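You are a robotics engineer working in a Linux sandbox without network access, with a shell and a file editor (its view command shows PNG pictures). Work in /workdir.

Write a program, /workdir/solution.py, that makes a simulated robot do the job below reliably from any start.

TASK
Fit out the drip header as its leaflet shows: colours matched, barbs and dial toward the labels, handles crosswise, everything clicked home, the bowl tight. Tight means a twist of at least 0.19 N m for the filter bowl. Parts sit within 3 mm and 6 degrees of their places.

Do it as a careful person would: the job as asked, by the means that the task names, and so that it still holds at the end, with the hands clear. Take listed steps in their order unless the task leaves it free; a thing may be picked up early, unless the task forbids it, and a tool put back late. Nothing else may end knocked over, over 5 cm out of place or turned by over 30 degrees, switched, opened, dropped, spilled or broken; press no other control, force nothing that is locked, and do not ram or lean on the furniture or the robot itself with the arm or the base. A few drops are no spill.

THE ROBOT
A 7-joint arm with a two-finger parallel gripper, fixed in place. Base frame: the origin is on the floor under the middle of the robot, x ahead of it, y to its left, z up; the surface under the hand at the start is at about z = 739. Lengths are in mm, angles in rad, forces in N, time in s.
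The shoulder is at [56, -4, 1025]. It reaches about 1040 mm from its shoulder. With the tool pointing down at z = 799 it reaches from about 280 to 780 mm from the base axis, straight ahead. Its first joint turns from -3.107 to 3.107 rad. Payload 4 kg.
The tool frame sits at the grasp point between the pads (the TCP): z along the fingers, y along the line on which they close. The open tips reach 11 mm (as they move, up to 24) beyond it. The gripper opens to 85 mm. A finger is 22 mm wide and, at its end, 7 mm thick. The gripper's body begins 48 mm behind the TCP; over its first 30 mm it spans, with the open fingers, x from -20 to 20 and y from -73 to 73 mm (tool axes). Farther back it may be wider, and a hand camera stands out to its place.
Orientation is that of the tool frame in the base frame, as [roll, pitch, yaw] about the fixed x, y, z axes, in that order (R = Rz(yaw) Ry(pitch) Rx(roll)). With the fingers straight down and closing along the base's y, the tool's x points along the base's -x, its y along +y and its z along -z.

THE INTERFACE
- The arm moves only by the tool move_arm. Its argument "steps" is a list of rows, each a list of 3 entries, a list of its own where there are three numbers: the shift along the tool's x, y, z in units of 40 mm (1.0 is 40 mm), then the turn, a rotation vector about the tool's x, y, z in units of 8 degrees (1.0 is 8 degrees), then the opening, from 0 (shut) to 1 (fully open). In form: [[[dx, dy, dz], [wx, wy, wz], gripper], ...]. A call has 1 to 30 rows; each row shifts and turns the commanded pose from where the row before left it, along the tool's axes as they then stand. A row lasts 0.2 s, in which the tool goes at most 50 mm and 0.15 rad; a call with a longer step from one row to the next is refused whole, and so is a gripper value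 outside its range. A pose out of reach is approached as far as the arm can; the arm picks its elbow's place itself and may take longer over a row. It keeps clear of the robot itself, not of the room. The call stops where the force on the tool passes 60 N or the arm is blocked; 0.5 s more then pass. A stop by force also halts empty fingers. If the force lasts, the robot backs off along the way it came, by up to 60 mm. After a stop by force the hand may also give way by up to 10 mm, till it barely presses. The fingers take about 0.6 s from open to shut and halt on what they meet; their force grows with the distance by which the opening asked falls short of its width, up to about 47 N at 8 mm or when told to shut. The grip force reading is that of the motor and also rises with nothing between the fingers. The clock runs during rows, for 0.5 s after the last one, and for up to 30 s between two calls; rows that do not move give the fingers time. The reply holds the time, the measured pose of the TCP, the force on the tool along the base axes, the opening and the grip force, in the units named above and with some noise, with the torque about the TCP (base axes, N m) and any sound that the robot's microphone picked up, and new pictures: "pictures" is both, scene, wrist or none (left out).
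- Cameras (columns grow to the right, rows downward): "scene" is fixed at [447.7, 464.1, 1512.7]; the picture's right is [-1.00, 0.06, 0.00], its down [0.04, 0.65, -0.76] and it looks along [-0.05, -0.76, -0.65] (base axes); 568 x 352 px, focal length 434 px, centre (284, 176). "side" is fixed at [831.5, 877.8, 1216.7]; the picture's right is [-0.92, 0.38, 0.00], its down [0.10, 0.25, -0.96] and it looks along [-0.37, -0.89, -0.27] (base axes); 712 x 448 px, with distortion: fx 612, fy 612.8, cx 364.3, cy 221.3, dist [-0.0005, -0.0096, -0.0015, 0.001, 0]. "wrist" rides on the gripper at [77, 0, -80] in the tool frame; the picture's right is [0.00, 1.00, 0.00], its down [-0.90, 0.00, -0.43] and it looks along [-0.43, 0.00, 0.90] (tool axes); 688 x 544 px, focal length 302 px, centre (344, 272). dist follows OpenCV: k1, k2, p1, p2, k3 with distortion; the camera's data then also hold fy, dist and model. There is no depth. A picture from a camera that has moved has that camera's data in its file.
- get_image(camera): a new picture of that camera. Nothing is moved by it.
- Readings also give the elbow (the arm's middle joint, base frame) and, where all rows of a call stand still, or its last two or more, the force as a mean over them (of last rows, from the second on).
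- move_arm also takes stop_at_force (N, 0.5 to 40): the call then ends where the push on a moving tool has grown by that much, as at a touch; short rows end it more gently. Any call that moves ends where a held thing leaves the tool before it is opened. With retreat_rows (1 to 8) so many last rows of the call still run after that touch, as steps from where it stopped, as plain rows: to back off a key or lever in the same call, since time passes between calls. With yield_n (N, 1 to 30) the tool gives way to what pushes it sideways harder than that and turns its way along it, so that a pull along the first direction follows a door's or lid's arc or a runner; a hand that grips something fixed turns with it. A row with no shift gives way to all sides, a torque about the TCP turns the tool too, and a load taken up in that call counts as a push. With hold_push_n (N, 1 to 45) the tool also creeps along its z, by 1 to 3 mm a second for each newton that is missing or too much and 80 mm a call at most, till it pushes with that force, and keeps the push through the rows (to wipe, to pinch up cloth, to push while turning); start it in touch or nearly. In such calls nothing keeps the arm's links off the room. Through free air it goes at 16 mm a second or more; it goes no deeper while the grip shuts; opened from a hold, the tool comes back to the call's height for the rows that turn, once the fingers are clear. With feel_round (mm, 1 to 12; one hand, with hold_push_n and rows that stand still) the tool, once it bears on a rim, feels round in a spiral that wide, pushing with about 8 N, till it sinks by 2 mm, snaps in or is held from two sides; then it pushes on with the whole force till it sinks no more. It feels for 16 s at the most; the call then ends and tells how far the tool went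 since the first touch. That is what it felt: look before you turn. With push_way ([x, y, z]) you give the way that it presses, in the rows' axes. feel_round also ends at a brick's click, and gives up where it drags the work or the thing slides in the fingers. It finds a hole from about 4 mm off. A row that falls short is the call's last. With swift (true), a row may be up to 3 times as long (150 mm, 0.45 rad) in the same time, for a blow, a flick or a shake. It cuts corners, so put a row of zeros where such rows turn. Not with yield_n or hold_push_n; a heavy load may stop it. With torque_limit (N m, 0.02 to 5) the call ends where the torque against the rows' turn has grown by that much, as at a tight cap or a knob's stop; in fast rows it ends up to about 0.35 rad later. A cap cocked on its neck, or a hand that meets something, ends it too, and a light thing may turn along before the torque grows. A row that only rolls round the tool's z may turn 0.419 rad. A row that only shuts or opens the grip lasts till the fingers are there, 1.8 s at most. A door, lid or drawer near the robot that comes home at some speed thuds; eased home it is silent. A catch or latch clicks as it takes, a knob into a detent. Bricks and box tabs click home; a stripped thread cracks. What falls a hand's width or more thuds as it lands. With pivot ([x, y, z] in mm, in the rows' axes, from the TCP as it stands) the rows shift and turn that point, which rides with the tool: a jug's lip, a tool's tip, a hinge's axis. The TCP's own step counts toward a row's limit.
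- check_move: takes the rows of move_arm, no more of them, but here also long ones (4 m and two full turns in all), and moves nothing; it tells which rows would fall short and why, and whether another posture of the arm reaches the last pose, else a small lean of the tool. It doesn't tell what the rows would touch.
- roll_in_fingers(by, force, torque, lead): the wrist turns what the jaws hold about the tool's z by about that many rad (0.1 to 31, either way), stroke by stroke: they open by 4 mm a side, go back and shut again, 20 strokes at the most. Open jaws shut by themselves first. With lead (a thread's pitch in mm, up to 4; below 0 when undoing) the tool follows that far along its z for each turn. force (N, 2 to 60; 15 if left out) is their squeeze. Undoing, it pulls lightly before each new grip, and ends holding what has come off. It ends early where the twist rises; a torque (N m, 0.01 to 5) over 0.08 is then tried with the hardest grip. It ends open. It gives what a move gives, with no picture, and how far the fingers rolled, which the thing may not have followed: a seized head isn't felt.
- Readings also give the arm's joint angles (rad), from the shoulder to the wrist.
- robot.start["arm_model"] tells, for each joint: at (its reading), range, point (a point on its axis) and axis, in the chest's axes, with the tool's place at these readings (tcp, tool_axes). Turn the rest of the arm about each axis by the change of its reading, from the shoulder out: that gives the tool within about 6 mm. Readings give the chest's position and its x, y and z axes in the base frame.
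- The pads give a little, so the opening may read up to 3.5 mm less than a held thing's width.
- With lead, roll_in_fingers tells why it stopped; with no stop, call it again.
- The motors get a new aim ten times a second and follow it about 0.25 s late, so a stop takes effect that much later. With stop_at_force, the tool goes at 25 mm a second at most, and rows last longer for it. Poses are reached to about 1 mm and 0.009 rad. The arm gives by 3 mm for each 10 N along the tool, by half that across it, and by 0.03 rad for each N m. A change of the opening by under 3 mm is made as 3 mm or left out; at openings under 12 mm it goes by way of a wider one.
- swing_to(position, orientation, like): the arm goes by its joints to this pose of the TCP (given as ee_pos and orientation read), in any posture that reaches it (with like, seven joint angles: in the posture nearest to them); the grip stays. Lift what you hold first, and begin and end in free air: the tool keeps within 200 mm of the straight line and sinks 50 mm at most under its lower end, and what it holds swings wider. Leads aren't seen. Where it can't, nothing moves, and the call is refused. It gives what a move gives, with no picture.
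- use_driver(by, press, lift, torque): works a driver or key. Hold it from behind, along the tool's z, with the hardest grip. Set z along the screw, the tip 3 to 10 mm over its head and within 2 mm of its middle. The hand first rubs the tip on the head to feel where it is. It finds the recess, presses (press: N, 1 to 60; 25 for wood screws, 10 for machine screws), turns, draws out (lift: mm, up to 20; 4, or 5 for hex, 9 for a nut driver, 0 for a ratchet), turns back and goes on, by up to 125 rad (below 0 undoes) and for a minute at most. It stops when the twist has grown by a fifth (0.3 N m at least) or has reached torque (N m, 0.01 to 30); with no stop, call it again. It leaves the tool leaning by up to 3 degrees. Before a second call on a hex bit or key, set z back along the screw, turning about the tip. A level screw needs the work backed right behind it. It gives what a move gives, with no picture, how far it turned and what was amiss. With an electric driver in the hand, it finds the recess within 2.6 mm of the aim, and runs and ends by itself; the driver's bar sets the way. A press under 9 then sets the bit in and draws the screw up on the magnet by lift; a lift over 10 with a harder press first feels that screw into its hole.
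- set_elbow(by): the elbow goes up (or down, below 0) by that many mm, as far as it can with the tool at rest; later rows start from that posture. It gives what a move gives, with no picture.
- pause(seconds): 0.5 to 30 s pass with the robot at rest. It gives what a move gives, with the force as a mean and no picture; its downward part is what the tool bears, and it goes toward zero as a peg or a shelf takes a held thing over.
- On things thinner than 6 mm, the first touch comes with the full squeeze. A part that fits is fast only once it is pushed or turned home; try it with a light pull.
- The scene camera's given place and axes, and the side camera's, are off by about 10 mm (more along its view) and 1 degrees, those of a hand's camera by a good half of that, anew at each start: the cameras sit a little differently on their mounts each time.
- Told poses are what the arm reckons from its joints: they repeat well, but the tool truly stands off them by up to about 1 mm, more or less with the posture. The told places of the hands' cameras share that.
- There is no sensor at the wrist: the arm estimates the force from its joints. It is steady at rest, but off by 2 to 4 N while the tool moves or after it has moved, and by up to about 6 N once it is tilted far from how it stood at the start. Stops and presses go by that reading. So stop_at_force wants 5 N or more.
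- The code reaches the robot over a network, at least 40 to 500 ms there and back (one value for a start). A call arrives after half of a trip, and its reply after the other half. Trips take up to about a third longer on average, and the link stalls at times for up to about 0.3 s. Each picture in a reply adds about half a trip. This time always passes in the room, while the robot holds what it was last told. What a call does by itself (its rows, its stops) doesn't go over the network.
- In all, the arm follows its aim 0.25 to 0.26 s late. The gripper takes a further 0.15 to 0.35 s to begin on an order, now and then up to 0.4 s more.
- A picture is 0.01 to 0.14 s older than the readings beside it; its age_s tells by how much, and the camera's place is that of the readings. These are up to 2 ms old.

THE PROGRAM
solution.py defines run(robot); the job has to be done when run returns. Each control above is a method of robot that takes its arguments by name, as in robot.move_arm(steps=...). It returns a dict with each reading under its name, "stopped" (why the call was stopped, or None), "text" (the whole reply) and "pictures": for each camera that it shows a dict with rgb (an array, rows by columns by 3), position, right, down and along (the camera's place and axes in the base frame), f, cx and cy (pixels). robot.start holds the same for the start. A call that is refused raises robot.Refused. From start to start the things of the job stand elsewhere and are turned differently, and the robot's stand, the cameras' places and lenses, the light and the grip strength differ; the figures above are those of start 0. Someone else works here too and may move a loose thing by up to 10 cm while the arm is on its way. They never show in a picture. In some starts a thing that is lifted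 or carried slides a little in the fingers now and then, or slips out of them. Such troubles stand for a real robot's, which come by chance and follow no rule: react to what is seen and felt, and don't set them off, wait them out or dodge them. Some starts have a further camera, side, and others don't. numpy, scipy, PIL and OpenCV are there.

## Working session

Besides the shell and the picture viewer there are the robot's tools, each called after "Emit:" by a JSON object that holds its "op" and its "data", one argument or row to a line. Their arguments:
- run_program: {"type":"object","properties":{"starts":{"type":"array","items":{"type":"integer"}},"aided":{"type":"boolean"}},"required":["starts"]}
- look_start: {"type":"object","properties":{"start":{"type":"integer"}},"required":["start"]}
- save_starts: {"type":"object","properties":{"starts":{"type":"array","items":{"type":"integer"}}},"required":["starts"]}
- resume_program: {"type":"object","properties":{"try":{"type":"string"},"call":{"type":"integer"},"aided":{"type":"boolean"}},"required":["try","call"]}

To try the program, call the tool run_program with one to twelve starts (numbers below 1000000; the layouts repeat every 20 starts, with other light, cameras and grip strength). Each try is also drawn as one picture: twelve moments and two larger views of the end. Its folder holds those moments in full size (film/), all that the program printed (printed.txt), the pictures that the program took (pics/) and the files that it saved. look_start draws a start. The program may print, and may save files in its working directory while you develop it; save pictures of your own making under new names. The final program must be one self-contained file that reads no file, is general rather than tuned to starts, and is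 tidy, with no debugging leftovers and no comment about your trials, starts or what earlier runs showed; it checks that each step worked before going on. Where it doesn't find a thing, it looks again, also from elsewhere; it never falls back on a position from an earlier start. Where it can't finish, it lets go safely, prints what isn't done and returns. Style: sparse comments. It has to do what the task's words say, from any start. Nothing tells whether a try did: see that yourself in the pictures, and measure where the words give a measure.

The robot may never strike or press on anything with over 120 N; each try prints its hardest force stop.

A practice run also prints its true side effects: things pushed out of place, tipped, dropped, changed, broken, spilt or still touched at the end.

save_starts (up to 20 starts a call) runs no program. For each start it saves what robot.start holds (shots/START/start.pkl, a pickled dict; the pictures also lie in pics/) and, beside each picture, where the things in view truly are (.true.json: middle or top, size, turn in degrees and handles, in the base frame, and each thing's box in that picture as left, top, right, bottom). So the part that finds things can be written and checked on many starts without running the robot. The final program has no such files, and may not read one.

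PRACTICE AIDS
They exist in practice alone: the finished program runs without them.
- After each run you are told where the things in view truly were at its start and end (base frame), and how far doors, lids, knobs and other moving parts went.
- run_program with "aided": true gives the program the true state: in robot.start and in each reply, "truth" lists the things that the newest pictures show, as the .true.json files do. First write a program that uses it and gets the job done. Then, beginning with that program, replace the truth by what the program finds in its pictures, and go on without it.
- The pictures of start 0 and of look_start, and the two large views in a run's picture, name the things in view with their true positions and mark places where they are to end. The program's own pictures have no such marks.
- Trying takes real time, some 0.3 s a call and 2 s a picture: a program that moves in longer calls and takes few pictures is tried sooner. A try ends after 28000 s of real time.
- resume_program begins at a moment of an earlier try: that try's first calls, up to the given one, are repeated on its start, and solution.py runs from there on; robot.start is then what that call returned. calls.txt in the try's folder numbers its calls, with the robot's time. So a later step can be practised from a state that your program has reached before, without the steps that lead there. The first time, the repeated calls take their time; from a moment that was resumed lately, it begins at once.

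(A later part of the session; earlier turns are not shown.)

```bash
cd /workdir; cat src/50_grasp.py src/55_pilot.py src/60_survey.py src/65_plan.py
```

```text
# The tool's pose in the frame of the part as it is held and as it lies, the width between the pads, and how far it is
# from being a firm hold.
Grasp = collections.namedtuple('Grasp', 'tool approach width cost')
PLAYS = (18, 12, 8, 5)


def backed(T, by):
    return T @ pose(t=(0, 0, -by))


def holds_on(line, closing, way_in, middle):
    """The tool's poses for holding a grip line from one direction, with their costs."""
    points, R, tip = np.linspace(line.start, line.end, 65), frame(way_in, closing)[:3, :3], fingertip(line.width)
    length = np.linalg.norm(points[-1] - points[0])
    slant = abs((points[-1] - points[0]) @ way_in) / length
    anchors = points[np.linspace(0, 64, min(int(length / 2) + 1, 11) if slant > 0.3 else 3).astype(int)]
    depths = np.array((0,) if slant > 0.99 else (-3, 2, 6, 11))
    spots = (anchors[:, None] - way_in * (tip - depths)[:, None]).reshape(-1, 3)
    local = (points - spots[:, None]) @ R
    touch = (np.abs(local[..., 0]) < 11.2) & (local[..., 2] < tip + 0.1) & (local[..., 2] > tip - 37)
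    count = np.maximum(touch.sum(1), 1)
    aside, lever = (local[..., 0] * touch).sum(1) / count, np.linalg.norm(touch @ points / count[:, None] - middle, axis=1)
    contact = count * length / 65
    costs = line.cost + 12 / contact + (aside / 8) ** 2 + (lever / 60) ** 2
    return [(pose(R, spots[k]), costs[k]) for k in np.flatnonzero(contact > 4.5)]


def grasps(part):
    """The ways to take hold of a part as it lies."""
    up, lines, found = part.pose[2, :3], list(part.grips), []
    upright, across = abs(up[2]) > 0.95, unit(np.cross(EZ, up))
    if upright:
        round_about = [level(2 * np.pi * k / part.flats) for k in range(part.flats // 2)]
    else:
        round_about = [level(heading(across) + k * 15 * DEG) for k in range(-3, 4)]
    if part.end_face and not upright:
        lines.append(GripLine(part.middle - part.end_face * across, part.middle + part.end_face * across, part.height, [EZ], 2))
    for line in lines:
        along = unit(np.subtract(line.end, line.start))
        for closing in [sign * way for way in line.ways or round_about for sign in (-1, 1) if abs(way @ up) < 0.75]:
            rise = np.arcsin(closing @ up)  # level pads square up a flat side that leans a little
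            skew = turn(rise if line.ways and abs(rise) < 0.25 else 0, unit(np.cross(up, closing)))
            skew = pose(t=part.middle) @ skew @ pose(t=-part.middle)
            for lean in np.arange(-180, 180, 15 if upright else 7.5) * DEG:
                way_in = np.cross(closing, along) * np.sin(lean) - along * np.cos(lean)
                if way_in @ up < -0.4:
                    found += [Grasp(T, skew @ T, line.width, cost + 4 * rise ** 2)
                              for T, cost in holds_on(line, closing, way_in, part.middle)]
    return found


def lowest(poses, balls):
    return (poses[..., 2, :3] @ balls[:, :3].T + poses[..., 2, 3:] - balls[:, 3]).min(-1)


def over_table(poses, width):
    return np.minimum(lowest(poses, hand_balls(width)), lowest(poses, hand_balls(width + 12))) - TABLE


def hand_room(T, width, solids, least=1.0):
    """The cost of the hand's nearness to things as it shuts or opens here, and the opening that suits."""
    best = (np.inf, None)
    shut = min(clearance(T, hand_balls(width), solids, 10), 3 * over_table(T, width))
    for play in PLAYS if shut > least else ():
        balls = hand_balls(width + play)
        room = min(shut, clearance(T, balls, solids, 10), clearance(backed(T, 15), balls, solids, 10))
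        if room > least:
            best = min(best, (4 / room - 0.4 + 4 / play - 0.2, min(width + play, 85)), key=lambda option: option[0])
        if room >= shut:
            break
    return best


def slips_on(grasp, part):
    """Whether the open fingers get to this grasp without touching the part."""
    return all(clearance(backed(grasp.approach, by), hand_balls(grasp.width + play), part.body, 3) > least
               for by, play, least in ((0, 8, 2), (0, 1, -0.7), (12, 8, 2), (25, 8, 2)))


class Pilot:
    """Takes the hand from place to place past what the scene holds, and takes its pictures."""

    def __init__(self, robot):
        self.robot, self.arm = robot, Arm(robot)
        self.model = self.arm.model
        self.column = rod(60, TABLE - 50, self.model.shoulder[2] + 60, 'print', 12).at(pose(t=self.model.shoulder * [1, 1, 0]))
        self.eye, self.scene, self.watching = MOUNT, None, False
        self.held, self.hold = None, None  # the part in the fingers, and its pose in the tool's frame

    def picture(self, *without):
        """A new view, from which the scene takes what has changed; these things are left to the caller."""
        if self.held:
            self.held.put(self.arm.tool @ self.hold)
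        view = View(self.robot.get_image(camera='wrist')['pictures']['wrist'], self.arm.gap, self.eye, self.scene)
        if self.watching:
            self.scene.update(view, self.held, *without)
        return view

    def obstacles(self, *without):
        return [self.column] + (self.scene.solids(*without) + self.scene.bounds if self.scene else [])

    def load(self):
        """Balls round the hand and what it holds."""
        balls = hand_balls(round(self.arm.gap))
        if self.held:
            balls = np.vstack([balls, np.column_stack([apply(self.hold, self.held.balls[:, :3]), self.held.balls[:, 3]])])
        return balls

    def legs(self, a, b):
        """Postures from one to another, close enough for the robot to swing straight from each to the next."""
        path = np.array([self.model.forward(q)[:3, 3] for q in np.linspace(a, b, 7)])
        stray = np.linalg.norm(path - np.linspace(path[0], path[-1], 7), axis=1).max()
        if stray < 150 and path[:, 2].min() > path[[0, -1], 2].min() - 35:
            return [b]
        return self.legs(a, (a + b) / 2) + self.legs((a + b) / 2, b)

    def route(self, joints):
        """How far to rise first, and the postures to swing through to end over this one, clear of everything."""
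        balls, solids, goal = self.load(), self.obstacles(self.held), self.model.forward(joints)

        def clear(q):
            T = self.model.forward(q)
            return (apply(T, balls[:, :3])[:, 2] - balls[:, 3]).min() > TABLE + 55 and clearance(T, balls, solids) > room

        def passable(a, b):
            key, count = (room, *a, *b), int(np.abs((b - a) * [9, 9, 8, 7, 4, 5, 2]).sum() * 3) + 3
            if key not in tried:
                tried[key] = all(clear(a + (b - a) * (k * 0.618 % 1)) for k in range(1, count))
            return tried[key]

        detours, tried = [(0, [])], {}
        for tuck, swerve in itertools.product((0.3, 0.55, 0.8), (0, 0.35, -0.35, 0.7, -0.7)):
            via = (self.arm.joints + joints) / 2 + [swerve, -tuck, 0, 0.3 * tuck, 0, 0.7 * tuck, 0]
            detours.append((500 * (tuck + abs(swerve)), [via.clip(*(self.model.range + [0.1, -0.1]).T)]))
        for room in (14, 4):
            starts, ends = ({lift: q for lift in (0, 30, 60, 100, 150, 210, 290)
                             if (q := self.model.track(low, shifted(T, lift * EZ))) is not None and clear(q)}
                            for low, T in ((self.arm.joints, self.arm.tool), (joints, goal)))
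            for up, down, (_, via) in sorted(itertools.product(starts, ends, detours), key=lambda way: way[0] + way[1] + way[2][0]):
                way = [starts[up], *via, ends[down]]
                if all(map(clear, via)) and all(passable(a, b) for a, b in zip(way, way[1:])):
                    return up, [q for a, b in zip(way, way[1:]) for q in self.legs(a, b)]
        raise Trouble('there is no free way there')

    def glide(self, joints):
        """Goes to a posture by the joints: in rows where they end in that posture, else with swings."""
        start = q = self.arm.joints
        path = np.array([self.model.forward(q)[:3, 3] for q in np.linspace(start, joints, 7)])
        change, stride = np.abs(joints - start), 22 if self.held else 36
        count = int(max(6 * np.linalg.norm(np.diff(path, axis=0), axis=1).max() / stride, np.linalg.norm(change) / 0.13)) + 1
        poses = [self.model.forward(q) for q in np.linspace(start, joints, count + 1)[1:]]
        if all((q := self.model.track(q, T)) is not None for T in poses) and np.abs(q - joints).max() < 0.2:
            return self.arm.follow(poses)
        try:
            return self.arm.swing(joints)
        except Trouble:
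            if change.max() < 0.5:
                raise
            return self.glide((start + joints) / 2) and self.glide(joints)

    def travel(self, joints):
        goal, (up, way) = self.model.forward(joints), self.route(joints)
        if not ((not up or self.arm.rise(up, 35)) and all(self.glide(q) for q in way)
                and (np.linalg.norm(goal[:3, 3] - self.arm.tool[:3, 3]) < 5 or self.arm.line(goal, 30))):
            raise Trouble(f'the arm stopped on its way: {self.arm.stopped}')

    def go_look(self, spot, target, roll=None):
        """Aims the camera at the target from as near this spot as is easy, with the last joint near the roll if given."""
        inward = unit((self.model.shoulder + 520 * unit((spot - self.model.shoulder) * [1, 1, 0]) - spot) * [1, 1, 0])
        poses, costs = [], []
        for pull, lift, yaw in itertools.product(range(0, 320, 40), (0, 60, 140), np.arange(12) * np.pi / 6):
            origin = spot + pull * inward + lift * EZ
            poses.append(frame(target - origin, level(yaw), origin) @ turn(-13 * DEG, EX) @ inv(self.eye))
            costs.append(pull / 60 + lift / 50)
        q, strain = self.model.postures(np.array(poses))
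        cost = strain + np.array(costs)[:, None] + 0.15 * np.abs(q - self.arm.joints).max(-1)
        if roll is not None:
            cost += (q[..., 6] - roll) ** 2
        solids, balls = self.obstacles(self.held), self.load()
        for k in np.argsort(cost.min(1))[:np.isfinite(cost.min(1)).sum()]:
            joints = self.model.track(q[k, cost[k].argmin()], poses[k])
            if joints is not None and clearance(poses[k], balls, solids) > 20:
                return self.travel(joints)
        raise Trouble('there is no place to look from')

    def look(self, spot, target, roll=None):
        self.go_look(spot, target, roll)
        return self.picture()


CLOSE_LOOKS = [((40, -90, 260), (120, -30, 15), 1.4), ((160, -140, 260), (160, -40, 15), 0.0),
               ((290, -90, 260), (210, -30, 15), -1.4)]
WIDE_LOOKS = [(530, -160), (530, 150), (170, 130), (-190, 150), (-190, -160), (170, -190)]


def first_sight(pilot):
    """A rough pose of the header and its labels' colours, from the start's pictures or else by looking round."""
    pictures = pilot.robot.start['pictures']
    for name in sorted(pictures, key=lambda name: name != 'wrist'):
        if spotted := spot_header(View(pictures[name], pilot.arm.gap, MOUNT)):
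            return spotted
    foot = pilot.model.shoulder * [1, 1, 0]
    for far, bearing in itertools.product((500, 620), (0, 0.45, -0.45, 0.9)):
        view = pilot.look(foot + 400 * level(bearing) + (TABLE + 420) * EZ, foot + far * level(bearing) + TABLE * EZ, 0.0)
        if spotted := spot_header(view):
            return spotted
    raise Trouble('the header is not to be seen')


def wide_looks(pilot, lean=(0, 0, 0)):
    header = pilot.scene.header
    return [pilot.look(apply(header, np.add((x, y, 390), lean)), apply(header, (x, y, 0)), 0.0) for x, y in WIDE_LOOKS]


def survey(pilot):
    """Finds the header, the camera's true place, the leaflet and the things on the table."""
    header, colours = first_sight(pilot)
    pilot.scene, views = Scene(header, colours), []
    for attempt in range(3):
        lean = np.array([20, -30, 25]) * attempt
        views += [pilot.look(apply(header, spot + lean), apply(header, target), roll) for spot, target, roll in CLOSE_LOOKS]
        views += wide_looks(pilot, lean)
        fitted = calibrate(views, colours)
        if fitted and fitted[2] > 0.65:
            break
    else:
        raise Trouble('the camera could not be lined up with the header')
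    header, pilot.eye, _ = fitted
    pilot.scene = scene = Scene(header, colours)
    scene.white = np.median([view.white for view in views], 0)
    for view in views:
        view.set_eye(pilot.eye)
        view.balance(scene)
    if (leaflet := find_leaflet(views, header)) is not None:
        scene.leaflet = LEAFLET.at(leaflet)
    for thing in scene.things:
        score, T = scene.search(thing, views)
        thing.put(T if score > thing.least else None, EXPECTED)
    pilot.watching = True


def vantage(scene, thing, shoulder, tried):
    """A place for the camera from which much of the thing shows, on another side of it than those tried."""
    points = apply(thing.pose, thing.balls[:, :3])
    solids = [solid for solid in scene.solids(thing) if solid.distance(thing.last) < 150]

    def cost(spot):
        hidden = np.min([solid.crossing(spot, points) for solid in solids], 0, initial=np.inf) < 0.95
        known = sum(np.exp(-(angle_between(spot - thing.last, other - thing.last) / 0.7) ** 2) for other in tried)
        return 2 * np.mean(hidden) + 3 * known + max(abs(np.hypot(*(spot - shoulder)[:2]) - 470) - 130, 0) / 100

    return min((thing.last + 140 * level(k * np.pi / 6) + 180 * EZ for k in range(12)), key=cost)


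def study(pilot, thing):
    """Looks at a thing from several sides to learn how it lies; it is lost if the views don't bear it out."""
    scene, first, views, tried = pilot.scene, thing.pose, [], []
    for _ in range(5):
        tried.append(vantage(scene, thing, pilot.model.shoulder, tried))
        with contextlib.suppress(Trouble):
            pilot.go_look(tried[-1], thing.last)
            views.append(pilot.picture(thing))
        score, T = scene.search(thing, views, [first] if thing.pose is first else [first, thing.pose])
        thing.put(T if score > 0.15 else first)
        if sum(np.linalg.norm(view.origin - thing.last) < 340 for view, _ in scene.sights(thing, thing.pose, views)) > 2:
            break
    if isinstance(thing, Part):
        score, T = scene.study(thing, views, (score, T))
    missed = sum(np.linalg.norm(miss[:3, 3] - thing.last) < thing.radius + 25 for miss in thing.misses)
    real = score > min(thing.least + 0.12 * missed, 0.62)
    if not real:
        thing.mirages.append(thing.last)
    thing.put(T if real else None, STUDIED)


def find(pilot, thing):
    """Makes sure of where a thing is: where it seemed to be, or else anywhere on the table."""
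    header, looks = pilot.scene.header, []
    start = pilot.arm.tool[:3, 3] if thing.last is None else thing.last
    for lean, roll, least in (((0, 0, 0), 0.0, 0.25), ((60, 90, -80), 1.2, 0.1), ((-60, -70, -80), -1.2, -0.1)):
        wide = [(apply(header, np.add((x, y, 390), lean)), apply(header, (x, y, 0)), roll, least) for x, y in WIDE_LOOKS]
        looks += sorted(wide, key=lambda look: np.linalg.norm(look[1] - start))
    while thing.pose is None or thing.lead == GLIMPSED:
        if thing.pose is not None:
            study(pilot, thing)
            continue
        if not looks:
            thing.mirages, thing.misses = [], []
            raise Stuck(f'the {thing} is nowhere to be seen')
        *look, least = looks.pop(0)
        with contextlib.suppress(Trouble):
            pilot.go_look(*look)
            score, T = pilot.scene.search(thing, [pilot.picture(thing)])
            thing.put(T if score > least else None, GLIMPSED)


HOVER = 75.0
STROKE = 36.0
Place = collections.namedtuple('Place', 'cost goal opening')
# A final plan ends in the part's seat; the others only bring it into a better position.
Plan = collections.namedtuple('Plan', 'cost part grasp place final')


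def tilt_of(poses):
    return np.arccos(np.clip(-poses[..., 2, 2], -1, 1))


def ways_out(T, lift):
    """A pose of the tool, the one straight above it, and the one behind it."""
    return T, pose(t=lift * EZ) @ T, backed(T, HOVER)


def strain_at(model, poses, lift):
    return np.max([model.postures(T)[1] for T in ways_out(poses, lift)], 0).min(1)


def glancing(picks):
    """The cost of the camera's looking flatly at what the fingers reach for."""
    return 4 * (1 + picks[..., 2, :3] @ unit(HOVER * EZ - MOUNT[:3, 3])) ** 2


class Goals:
    """Poses of one tilt for a part, each with a cost; the hand should lean less than the slant there."""

    def __init__(self, pilot, part, options, slant=60 * DEG, final=False):
        self.pilot, self.part, self.slant, self.final = pilot, part, slant, final
        self.poses, self.costs = np.array([T for T, _ in options]), np.array([cost for _, cost in options])
        self.solids, self.rooms = pilot.obstacles(part), {}
        self.lift = pilot.scene.lift(part, self.poses[0])

    def lean_cost(self, grasp):
        T = self.poses[0] @ grasp.tool
        fits = tilt_of(T) < self.slant + 30 * DEG and over_table(T, grasp.width) > 1.2
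        return (tilt_of(T) / self.slant) ** 2 if fits else np.inf

    def open_to(self, T, width, lift):
        """Whether the arm can get to this pose and away from it."""
        ways = ways_out(T, lift)
        return (all(clearance(way, hand_balls(width + 12), self.solids) > 6 for way in ways[1:])
                and self.pilot.model.easiest(*ways) is not None)

    def place(self, grasp, budget=np.inf):
        """The cheapest place within the budget that this grasp can put the part in, or None."""
        tools, best = self.poses @ grasp.tool, None
        costs = self.lean_cost(grasp) + self.costs + strain_at(self.pilot.model, tools, self.lift)
        for k in np.argsort(costs)[:24]:
            if costs[k] + 0.1 >= budget:
                break
            key = (grasp.width, *tools[k, :3, :3].round(2).flat, *tools[k, :3, 3].round())
            tight, opening = self.rooms[key] = self.rooms.get(key) or hand_room(tools[k], grasp.width, self.solids)
            if costs[k] + tight < budget and self.open_to(tools[k], grasp.width, self.lift):
                budget = costs[k] + tight
                best = Place(budget, self.poses[k], opening)
        return best

    def plan(self, budget=30.0):
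        """The cheapest plan within the budget that takes the part from where it is to one of the goals, or None."""
        part, model, best = self.part, self.pilot.model, None
        options = [(grasp, lean) for grasp in grasps(part) if (lean := self.lean_cost(grasp)) + grasp.cost < budget]
        if not options:
            return None
        picks = part.pose @ np.array([grasp.approach for grasp, _ in options])
        costs = [grasp.cost for grasp, _ in options] + 0.5 * (tilt_of(picks) / (50 * DEG)) ** 4 + glancing(picks)
        costs += strain_at(model, picks, HOVER)
        for miss in part.misses:
            costs += 5 * (np.abs((picks - miss)[:, :3] / [0.3, 0.3, 0.3, 25]).max((1, 2)) < 1)
        bounds = costs + [lean for _, lean in options] + self.costs.min()
        for k in np.argsort(bounds):
            grasp = options[k][0]
            if bounds[k] + 0.15 >= budget or len(self.rooms) > 2500:
                break
            tight = hand_room(picks[k], grasp.width, self.solids)[0]
            if bounds[k] + tight + 0.15 < budget and slips_on(grasp, part):
                place = self.place(grasp, budget - costs[k] - tight)
                if place and self.open_to(picks[k], grasp.width, HOVER):
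                    budget = costs[k] + tight + place.cost
                    best = Plan(budget, part, grasp, place, self.final)
        return best


def free_spots(pilot, part, near):
    """A few spots on the table with room round them and in easy reach, with their costs."""
    scene = pilot.scene
    spots = apply(scene.header, [(x, y, 0) for x in range(-440, 760, 30) for y in range(-270, 420, 30)])
    spots = spots[scene.on_table(spots, 70)] * [1, 1, 0] + TABLE * EZ
    low, high = (np.min([solid.distance(spots + height * EZ) for solid in pilot.obstacles(part)], 0) for height in (10, 190))
    costs = (np.linalg.norm(spots - near, axis=1) + np.linalg.norm(spots - scene.seat(part)[:3, 3], axis=1)) / 500
    costs += np.maximum(75 - low, 0) / 20 + np.maximum(130 - high, 0) / 30 + np.where(low > part.radius + 8, 0, 100)
    costs += strain_at(pilot.model, np.array([frame(-EZ, np.cross(EZ, spot), spot + 40 * EZ) for spot in spots]), HOVER)
    chosen = []
    for k in np.argsort(costs):
        if all(np.linalg.norm(spots[k] - spot) > 80 for spot, _ in chosen):
            chosen.append((spots[k], costs[k] - costs.min()))
        if len(chosen) == 5:
            break
    return chosen


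def table_goals(pilot, part, T, spots):
    """Goals on the table in which the part is tilted as at this pose, and from which it is easy to turn upright."""
    options = [(part.on_spot(turn(k * np.pi / 6) @ T, spot), cost) for spot, cost in spots for k in range(12)]
    if T[2, 2] < 0.7:
        solids, balls, k = pilot.obstacles(part), hand_balls(60), 2 if T[2, 2] > -0.7 else 1
        picks = np.array([frame(-P[:3, k] - EZ, np.cross(EZ, P[:3, k]), apply(P, part.middle)) for P, _ in options])
        later = strain_at(pilot.model, picks, HOVER) + [4 / max(clearance(pick, balls, solids), 0.4) for pick in picks]
        options = [(P, cost + min(extra, 10)) for (P, cost), extra in zip(options, later)]
    return Goals(pilot, part, options)


def plan_for(pilot, part):
    """The best next move for a part: into its seat, upright, or to where there is more room."""
    seat, spots = pilot.scene.seat(part), free_spots(pilot, part, part.last)
    count, up, weary, ways = part.turns or 24, part.pose[2, 2], 8 * min(part.moves, 3), []
    if up > 0.95 or not isinstance(part, Tap):
        ways.append((0.0, Goals(pilot, part, [(seat @ turn(2 * np.pi * k / count), 0) for k in range(count)], part.slant, True)))
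    if up < 0.95 and part.stands:
        ways.append((2.5, table_goals(pilot, part, np.eye(4), spots)))
    elif up < 0.95:
        ways.append((2.5, Goals(pilot, part, [(seat @ turn(k * np.pi / 12), abs(k) / 30) for k in range(-12, 12)], 32 * DEG)))
    if up < 0.95:
        ways += [(3.0 if up < -0.3 else 6.0 + weary, table_goals(pilot, part, part.resting(rest, 0, EZ), spots)) for rest in part.lays]
    ways.append(((3.0 if up > 0.95 else 6.0) + weary, table_goals(pilot, part, part.settled(part.pose), spots)))
    best, budget = None, 45.0
    for extra, goals in ways:
        if extra < budget and (plan := goals.plan(budget - extra)):
            best, budget = plan._replace(cost=plan.cost + extra), plan.cost + extra
    return best


def plan_room_for(pilot, part, budget):
    """A move of a loose neighbour after which the part has a plan within the budget, or None."""
    for other in sorted(pilot.scene.near(part.last, 130, part), key=lambda other: np.linalg.norm(other.last - part.last)):
        with other.taken_away():
            freed = plan_for(pilot, part)
        if freed and freed.cost < budget:
            spots = free_spots(pilot, other, other.last)
            spots = [(spot, cost) for spot, cost in spots if np.linalg.norm(spot - part.last) > 130] or spots
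            if plan := table_goals(pilot, other, other.settled(other.pose), spots).plan():
                return plan
    return None


def plan_sweep(pilot, part):
    """Where the shut fingertips start, and the way they go, to push a cramped part into the open; or None."""
    solids, balls, floor = pilot.obstacles(part), hand_balls(0), apply(part.pose, part.corners)[:, 2].min()
    walls = [solid for solid in solids if solid.corners[:, 2].max() > floor + 4]

    def room(by):
        return clearance(shifted(part.pose, by), part.balls, walls, 40)

    def free(T, among):
        return clearance(T, balls, among, 5) > 1.5

    ways = [(room(STROKE * way) - room(0), way) for way in map(level, np.arange(24) * np.pi / 12)
            if min(room(far * way) for far in (5, 12, 22, STROKE)) > min(room(0), 0) - 1
            and pilot.scene.on_table(part.last + 2 * STROKE * way, 30)]
    leans = [-EZ] + [np.sin(tilt) * level(k * np.pi / 4) - np.cos(tilt) * EZ for tilt in (0.3, 0.6, 0.9) for k in range(8)]
    tools = np.array([backed(frame(lean, level(k * np.pi / 6), part.last), fingertip(0)) for lean in leans for k in range(12)])
    tools[:, 2, 3] += floor + 2.5 - lowest(tools, balls)
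    costs = strain_at(pilot.model, tools, HOVER) + (tilt_of(tools) / 0.6) ** 2
    options = [(cost + abs(aside) * 3 - gain / 5, T, way, aside) for cost, T in zip(costs, tools) if cost < 8
               for gain, way in ways for aside in (0, 0.35, -0.35) if gain > 3]
    for _, T, way, aside in sorted(options, key=lambda option: option[0]):
        T = shifted(T, aside * part.radius * np.cross(EZ, way))
        if not free(T, solids) or free(T, part.solids):
            continue
        while not free(shifted(T, way), part.solids):
            T = shifted(T, -2 * way)
        if (all(free(shifted(T, far * way), solids) for far in (0, 20, STROKE))
                and all(free(backed(T, by), solids + part.solids) for by in (8, 20, 40, HOVER))
                and pilot.model.easiest(*ways_out(T, HOVER), shifted(T, STROKE * way)) is not None):
            return T, STROKE * way
    return None
```

```bash
cd /workdir; cat src/35_parts.py; cat src/45_slide.py
```

```text
SIDEWAYS = turn(np.pi / 2, EX)
# The lead in score that a thing's known pose has over any other that a single view suggests.
GLIMPSED, EXPECTED, STUDIED = 0.0, 0.08, 0.3
# A grip line runs through a part between these two points; the pads close on it, along one of its ways or any way.
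GripLine = collections.namedtuple('GripLine', 'start end width ways cost', defaults=(None, 0))
# Two patches of a thing that tell one end from the other: the percentile of brightness to compare, and its least log ratio.
Shading = collections.namedtuple('Shading', 'dark light percentile ratio')


def band(radius, low, high):
    """Points on a band round the z axis, and their normals."""
    normals = np.array([level(a) for a in np.arange(0, 2 * np.pi, 0.06)])
    return radius * normals + np.resize(np.linspace(low, high, 4), len(normals))[:, None] * EZ, normals


def underside(xs, ys):
    return np.array(list(itertools.product(xs, ys, [0]))), -EZ


class Thing:
    """A thing's frame has its origin at the foot and z up its axis. It rests at one of its (tilt, spin) in degrees."""
    rests = [(0, 0)]
    turns = 0  # how many turns about its axis look alike; 0 for a round thing
    least = 0.45  # the score from which it counts as found
    shading = None

    def __init__(self, colour):
        self.colour, self.body = colour, self.build(colour)
        self.middle = middle_of(self.body)
        self.corners = np.vstack([solid.corners for solid in self.body])
        self.radius = np.linalg.norm(self.corners - self.middle, axis=1).max()
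        self.balls = balls_round(self.body)
        self.last, self.mirages = None, []  # where its middle was last seen, and where it only seemed to be
        self.misses = []  # the tool's poses that failed to lift it
        self.put(None, GLIMPSED)

    def put(self, T, lead=None):
        self.pose, self.solids = T, [] if T is None else placed(self.body, T)
        self.lead = self.lead if lead is None else lead
        if T is not None:
            self.last = apply(T, self.middle)

    @contextlib.contextmanager
    def taken_away(self):
        T = self.pose
        self.put(None)
        yield
        self.put(T)

    def on_spot(self, T, spot):
        """This pose, shifted so that the middle is over a spot and the lowest corner on it."""
        return shifted(T, spot - [*apply(T, self.middle)[:2], apply(T, self.corners)[:, 2].min()])

    def resting(self, rest, yaw, spot):
        return self.on_spot(turn(yaw) @ turn(rest[0] * DEG, EX) @ turn(rest[1] * DEG), spot)

    def settled(self, T):
        """This pose, tipped over to the nearest rest."""
        count, up = self.turns or 180, T[2, :3]
        ups = [(turn(tilt * DEG, EX) @ turn(spin * DEG + 2 * np.pi * k / count))[2, :3]
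               for tilt, spin in self.rests for k in range(count)]
        nearest = max(ups, key=lambda other: other @ up)
        return T @ turn(angle_between(nearest, up), unit(np.cross(nearest, up)))

    def flipped(self, T):
        return T @ pose(t=self.corners[:, 2].max() * EZ) @ turn(np.pi, EX)

    def attitudes(self):
        """Poses that are turned every which way."""
        spins = np.arange(8 // self.turns if self.turns else 1) * np.pi / 4
        return [turn(yaw) @ turn(tilt, EX) @ turn(spin) for tilt in np.arange(9) * np.pi / 8 for spin in spins
                for yaw in np.linspace(0, 2 * np.pi, int(15 * np.sin(tilt)) + 1, endpoint=False)]

    def yaws(self, rest):
        count = 24 if rest[0] % 180 else 24 // self.turns if self.turns else 1
        return np.arange(count) * np.pi / 12

    def apart(self, A, B):
        """How far two poses of it differ, at its ends and, unless it is round, at its sides."""
        ends = np.array([(0, 0, 0), (0, 0, self.corners[:, 2].max()), (self.turns and 20, 0, 0)])
        return min(np.linalg.norm(apply(A @ turn(2 * np.pi * k / max(self.turns, 1)), ends) - apply(B, ends), axis=1).max()
                   for k in range(max(self.turns, 1)))

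    def __str__(self):
        return f'{self.colour} {self.name}' if self.colour in COLOURS else self.name


class LongRack(Thing):
    name, turns = 'long rack', 2

    @staticmethod
    def build(colour):
        return [box((-94, 94), (-22, 22), (0, 19), colour)]


class ShortRack(Thing):
    name, turns = 'short rack', 2

    @staticmethod
    def build(colour):
        return [box((-65, 65), (-22, 22), (0, 19), colour)]


class Part(Thing):
    """Fitted, a part is turned as the header's frame is, with its foot at x and the height of its seat.

    On the way down its foot passes the top of what it goes over, and then the rim of the fit.
    """
    stands, clicks = True, True
    pushes = (20, 30, 40)  # the forces that may drive it home
    drag, feel = 0, 11  # the friction of the fit, and the push with which to feel for it
    slant, press_gap = 15 * DEG, 0
    lays = [(90, 0)]  # how it may be laid down on its side
    flats, end_face = 24, 0  # the sides on which pads may close, and the radius of ends that it can be taken by

    def __init__(self, colour, x):
        super().__init__(colour)
        self.x, self.home, self.fitted = x, False, False
        self.moves = 0  # how often it has been set down


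class Cartridge(Part):
    name, height, over, rim, seat = 'cartridge', 32, 73, 73, 59
    clicks, pushes, drag, end_face = False, (28,), 8, 7
    rests = [(0, 0), (90, 0)]
    grips = [GripLine((0, 0, 2), (0, 0, 30), 14)]

    @staticmethod
    def build(colour):
        return [lathe([(5.5, 0), (7, 2), (7, 30), (5.5, 32)], colour, 16)]


class Tap(Part):
    name, height, over, rim, seat, turns, flats = 'tap', 61, 91, 73, 59, 1, 12
    rests = [(0, 0)] + [(90, spin) for spin in (74, -74, 110, -110, 145, -145, 180)]
    lays = [(90, spin) for spin in (180, 74, -74)]
    grips = [GripLine((0, 0, 1), (0, 0, 33), 34)]

    @staticmethod
    def build(colour):
        return [rod(17.2, 0, 34, colour, 12, np.pi / 12), rod(16, 34, 52, 'black'),
                box((-3.5, 3.5), (-3.5, 3.5), (52, 61), 'yellow'),
                rod(4.5, 15, 38, 'black', 12).at(pose(t=(0, 0, 43)) @ SIDEWAYS)]


class Handle(Part):
    name, height, over, rim, seat, turns = 'handle', 17, 120, 120, 111, 2
    rests = [(0, 0), (90, 11), (90, -11), (180, 0)]
    shading = Shading(underside((-1.5, 0, 1.5), (-1.5, 0, 1.5)), underside((-13, -9, 9, 13), (-1.5, 1.5)), 50, 0.2)
    grips = [GripLine((0, 0, 0), (0, 0, 17), 16, [EY]), GripLine((0, 0, 0), (0, 0, 17), 40, [EX], 1)]

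    @staticmethod
    def build(colour):
        plan = [(i * x, j * y) for x, y in ((20, 4.1), (1, 7.8)) for i in (-1, 1) for j in (-1, 1)]
        return [Solid([(x, y, z) for x, y in plan for z in (0, 17)], colour)]


class Gauge(Part):
    name, height, over, rim, seat, turns = 'gauge', 70, 71, 71, 57.5, 1
    stands, feel = False, 8
    rests = [(90, 0), (90, 180)] + [(tilt, spin) for tilt in (68, 100, 130, 165) for spin in (90, -90)]
    lays = [(90, 0), (68, 90), (68, -90)]
    grips = [GripLine((0, 0, 30), (0, 0, 66), 22, [EY]),
             GripLine((0, -11, 47.5), (0, 11, 47.5), 45, [rot(k * 25 * DEG * EY) @ EX for k in range(-2, 3)], 1)]

    @staticmethod
    def build(colour):
        face = pose(t=(0, 0, 47.5)) @ SIDEWAYS
        return [rod(22.5, -11, 11, colour, 32).at(face), rod(20, 11, 11.2, 'white').at(face),
                rod(8.7, 15.5, 26, 'yellow', 6), rod(5, 0, 15.5, 'yellow', 12)]


class Spine(Part):
    name, height, over, rim, seat = 'spine', 92, 70, 70, 58
    least, slant = 0.3, 25 * DEG
    rests = [(0, 0), (90, 0)]
    shading = Shading(band(7.5, 23, 28), band(7.5, 13.5, 18), 12, 0.2)
    grips = [GripLine((0, 0, 4), (0, 0, 88), 15)]

    @staticmethod
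    def build(colour):
        return [lathe([(7.5, 0), (7.5, 87), (5, 91.9)], 'pale', 16), rod(5, 91.9, 92, colour, 16)]


class Pack(Part):
    name, height, over, rim, seat = 'disc pack', 64, 150, 150, 70
    clicks, pushes, press_gap, end_face = False, (12,), 22, 14
    rests = [(0, 0), (90, 0)]
    grips = [GripLine((0, 0, 1), (0, 0, 63), 36)]

    @staticmethod
    def build(colour):
        return [rod(18, 0, 64, colour)]


class Bowl(Part):
    name, height, over, rim, seat = 'bowl', 107, 150, 70, 59
    clicks, pushes = False, ()
    rests = [(0, 0), (92, 0)]
    shading = Shading(band(28, 10, 24), band(25, 80, 95), 50, 0.0)
    grips = [GripLine((0, 0, 30), (0, 0, 98), 50)]

    @staticmethod
    def build(colour):
        return [rod(28, 0, 28, colour), lathe([(25, 28), (25, 98), (22, 103.6), (8, 107)], colour)]


def job_parts(colours):
    """All parts in the leaflet's order, for outlets whose labels have these colours."""
    return ([kind(colour, x) for kind in (Cartridge, Tap, Handle) for colour, x in zip(colours, OUTLET_X)]
            + [Gauge('black', GAUGE_X), Spine('white', 0), Pack('orange', 0), Bowl('grey', 0)])


def edge_field(view):
    """For each pixel the direction of its edge, as a complex number of twice its angle that is near 1 on a clear edge."""
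    logs = np.log(cv2.GaussianBlur(view.raw.astype(np.float32), (0, 0), 1.0) + 12)
    slopes = (cv2.Sobel(logs, cv2.CV_32F, 1, 0) + 1j * cv2.Sobel(logs, cv2.CV_32F, 0, 1)) / 8
    field = np.mean(slopes ** 2, -1)
    power = np.abs(field)
    return field / (np.maximum(power, cv2.dilate(power, np.ones((5, 5)))) + 0.012 ** 2)


class Imprint:
    """The edges that a part shows in the shut fingers, by which to tell later how it has slid."""

    def __init__(self, view, part, hold, width):
        self.hold, self.pads = hold, (fingertip(width) - 8) * EZ
        solids, field = placed(part.body, view.tool @ hold), edge_field(view)
        pixels = np.argwhere(view.paint(solids, 2) & ~view.hand & (np.abs(field) > 0.55))[:, ::-1]
        pixels = pixels[::len(pixels) // 300 + 1]
        ends = view.origin + np.column_stack([(pixels - view.centre) / view.f, np.ones(len(pixels))]) @ view.camera[:3, :3].T
        depths = np.min([Solid(s.corners, s.colour, s.planes - [0, 0, 0, 1.2]).crossing(view.origin, ends) for s in solids], 0)
        hit = np.isfinite(depths)
        self.points = apply(inv(view.tool), view.origin + (ends - view.origin)[hit] * (depths[hit, None] + 1.5))
        self.edges = view.read(field, pixels[hit])

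    def slide(self, aside, along, pivot):
        return pose(t=self.pads + [aside, 0, along]) @ turn(pivot, EY) @ pose(t=-self.pads)

    def scores(self, view, field, asides, alongs, pivots):
        shifts = np.array([(x, 0, z) for x in asides for z in alongs], np.float32)
        rows = []
        for pivot in pivots:
            pixels = view.project(apply(self.slide(0, 0, pivot), self.points) + shifts[:, None], view.eye).astype(np.float32)
            found = cv2.remap(np.dstack([field.real, field.imag]), pixels, None, cv2.INTER_LINEAR)
            rows.append((found[..., 0] @ self.edges.real + found[..., 1] @ self.edges.imag) / np.sum(np.abs(self.edges) ** 2))
        return np.reshape(rows, (len(pivots), len(asides), len(alongs))).transpose(1, 2, 0)

    def find(self, view, judge):
        """The part's pose in the tool's frame in a later view, or None; the judge scores a pose by the part's colours."""
        field = edge_field(view)
        still = self.scores(view, field, [0], [0], [0]).item() if len(self.points) > 20 else 1.0
        if still > 0.6:
            return self.hold
        ranges = np.arange(-20, 20.1), np.arange(-14, 28.1), np.arange(-0.55, 0.56, 0.05)
        scores, slides = self.scores(view, field, *ranges), np.stack(np.meshgrid(*ranges, indexing='ij'), -1)
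        odds = scores - np.minimum(np.abs(slides) @ [0.018, 0.012, 0.5], 0.17)
        peaks = np.argwhere(odds == maximum_filter(odds, 5))
        options = [(still + 0.08, still, self.hold)]
        options += [(odds[k], scores[k], self.slide(*slides[k]) @ self.hold)
                    for k in sorted(map(tuple, peaks), key=lambda k: -odds[k])[:12]]
        _, score, hold = max(options, key=lambda option: option[0] + 0.5 * judge(option[2]))
        return hold if score > 0.22 or judge(hold) > 0.15 else None
```

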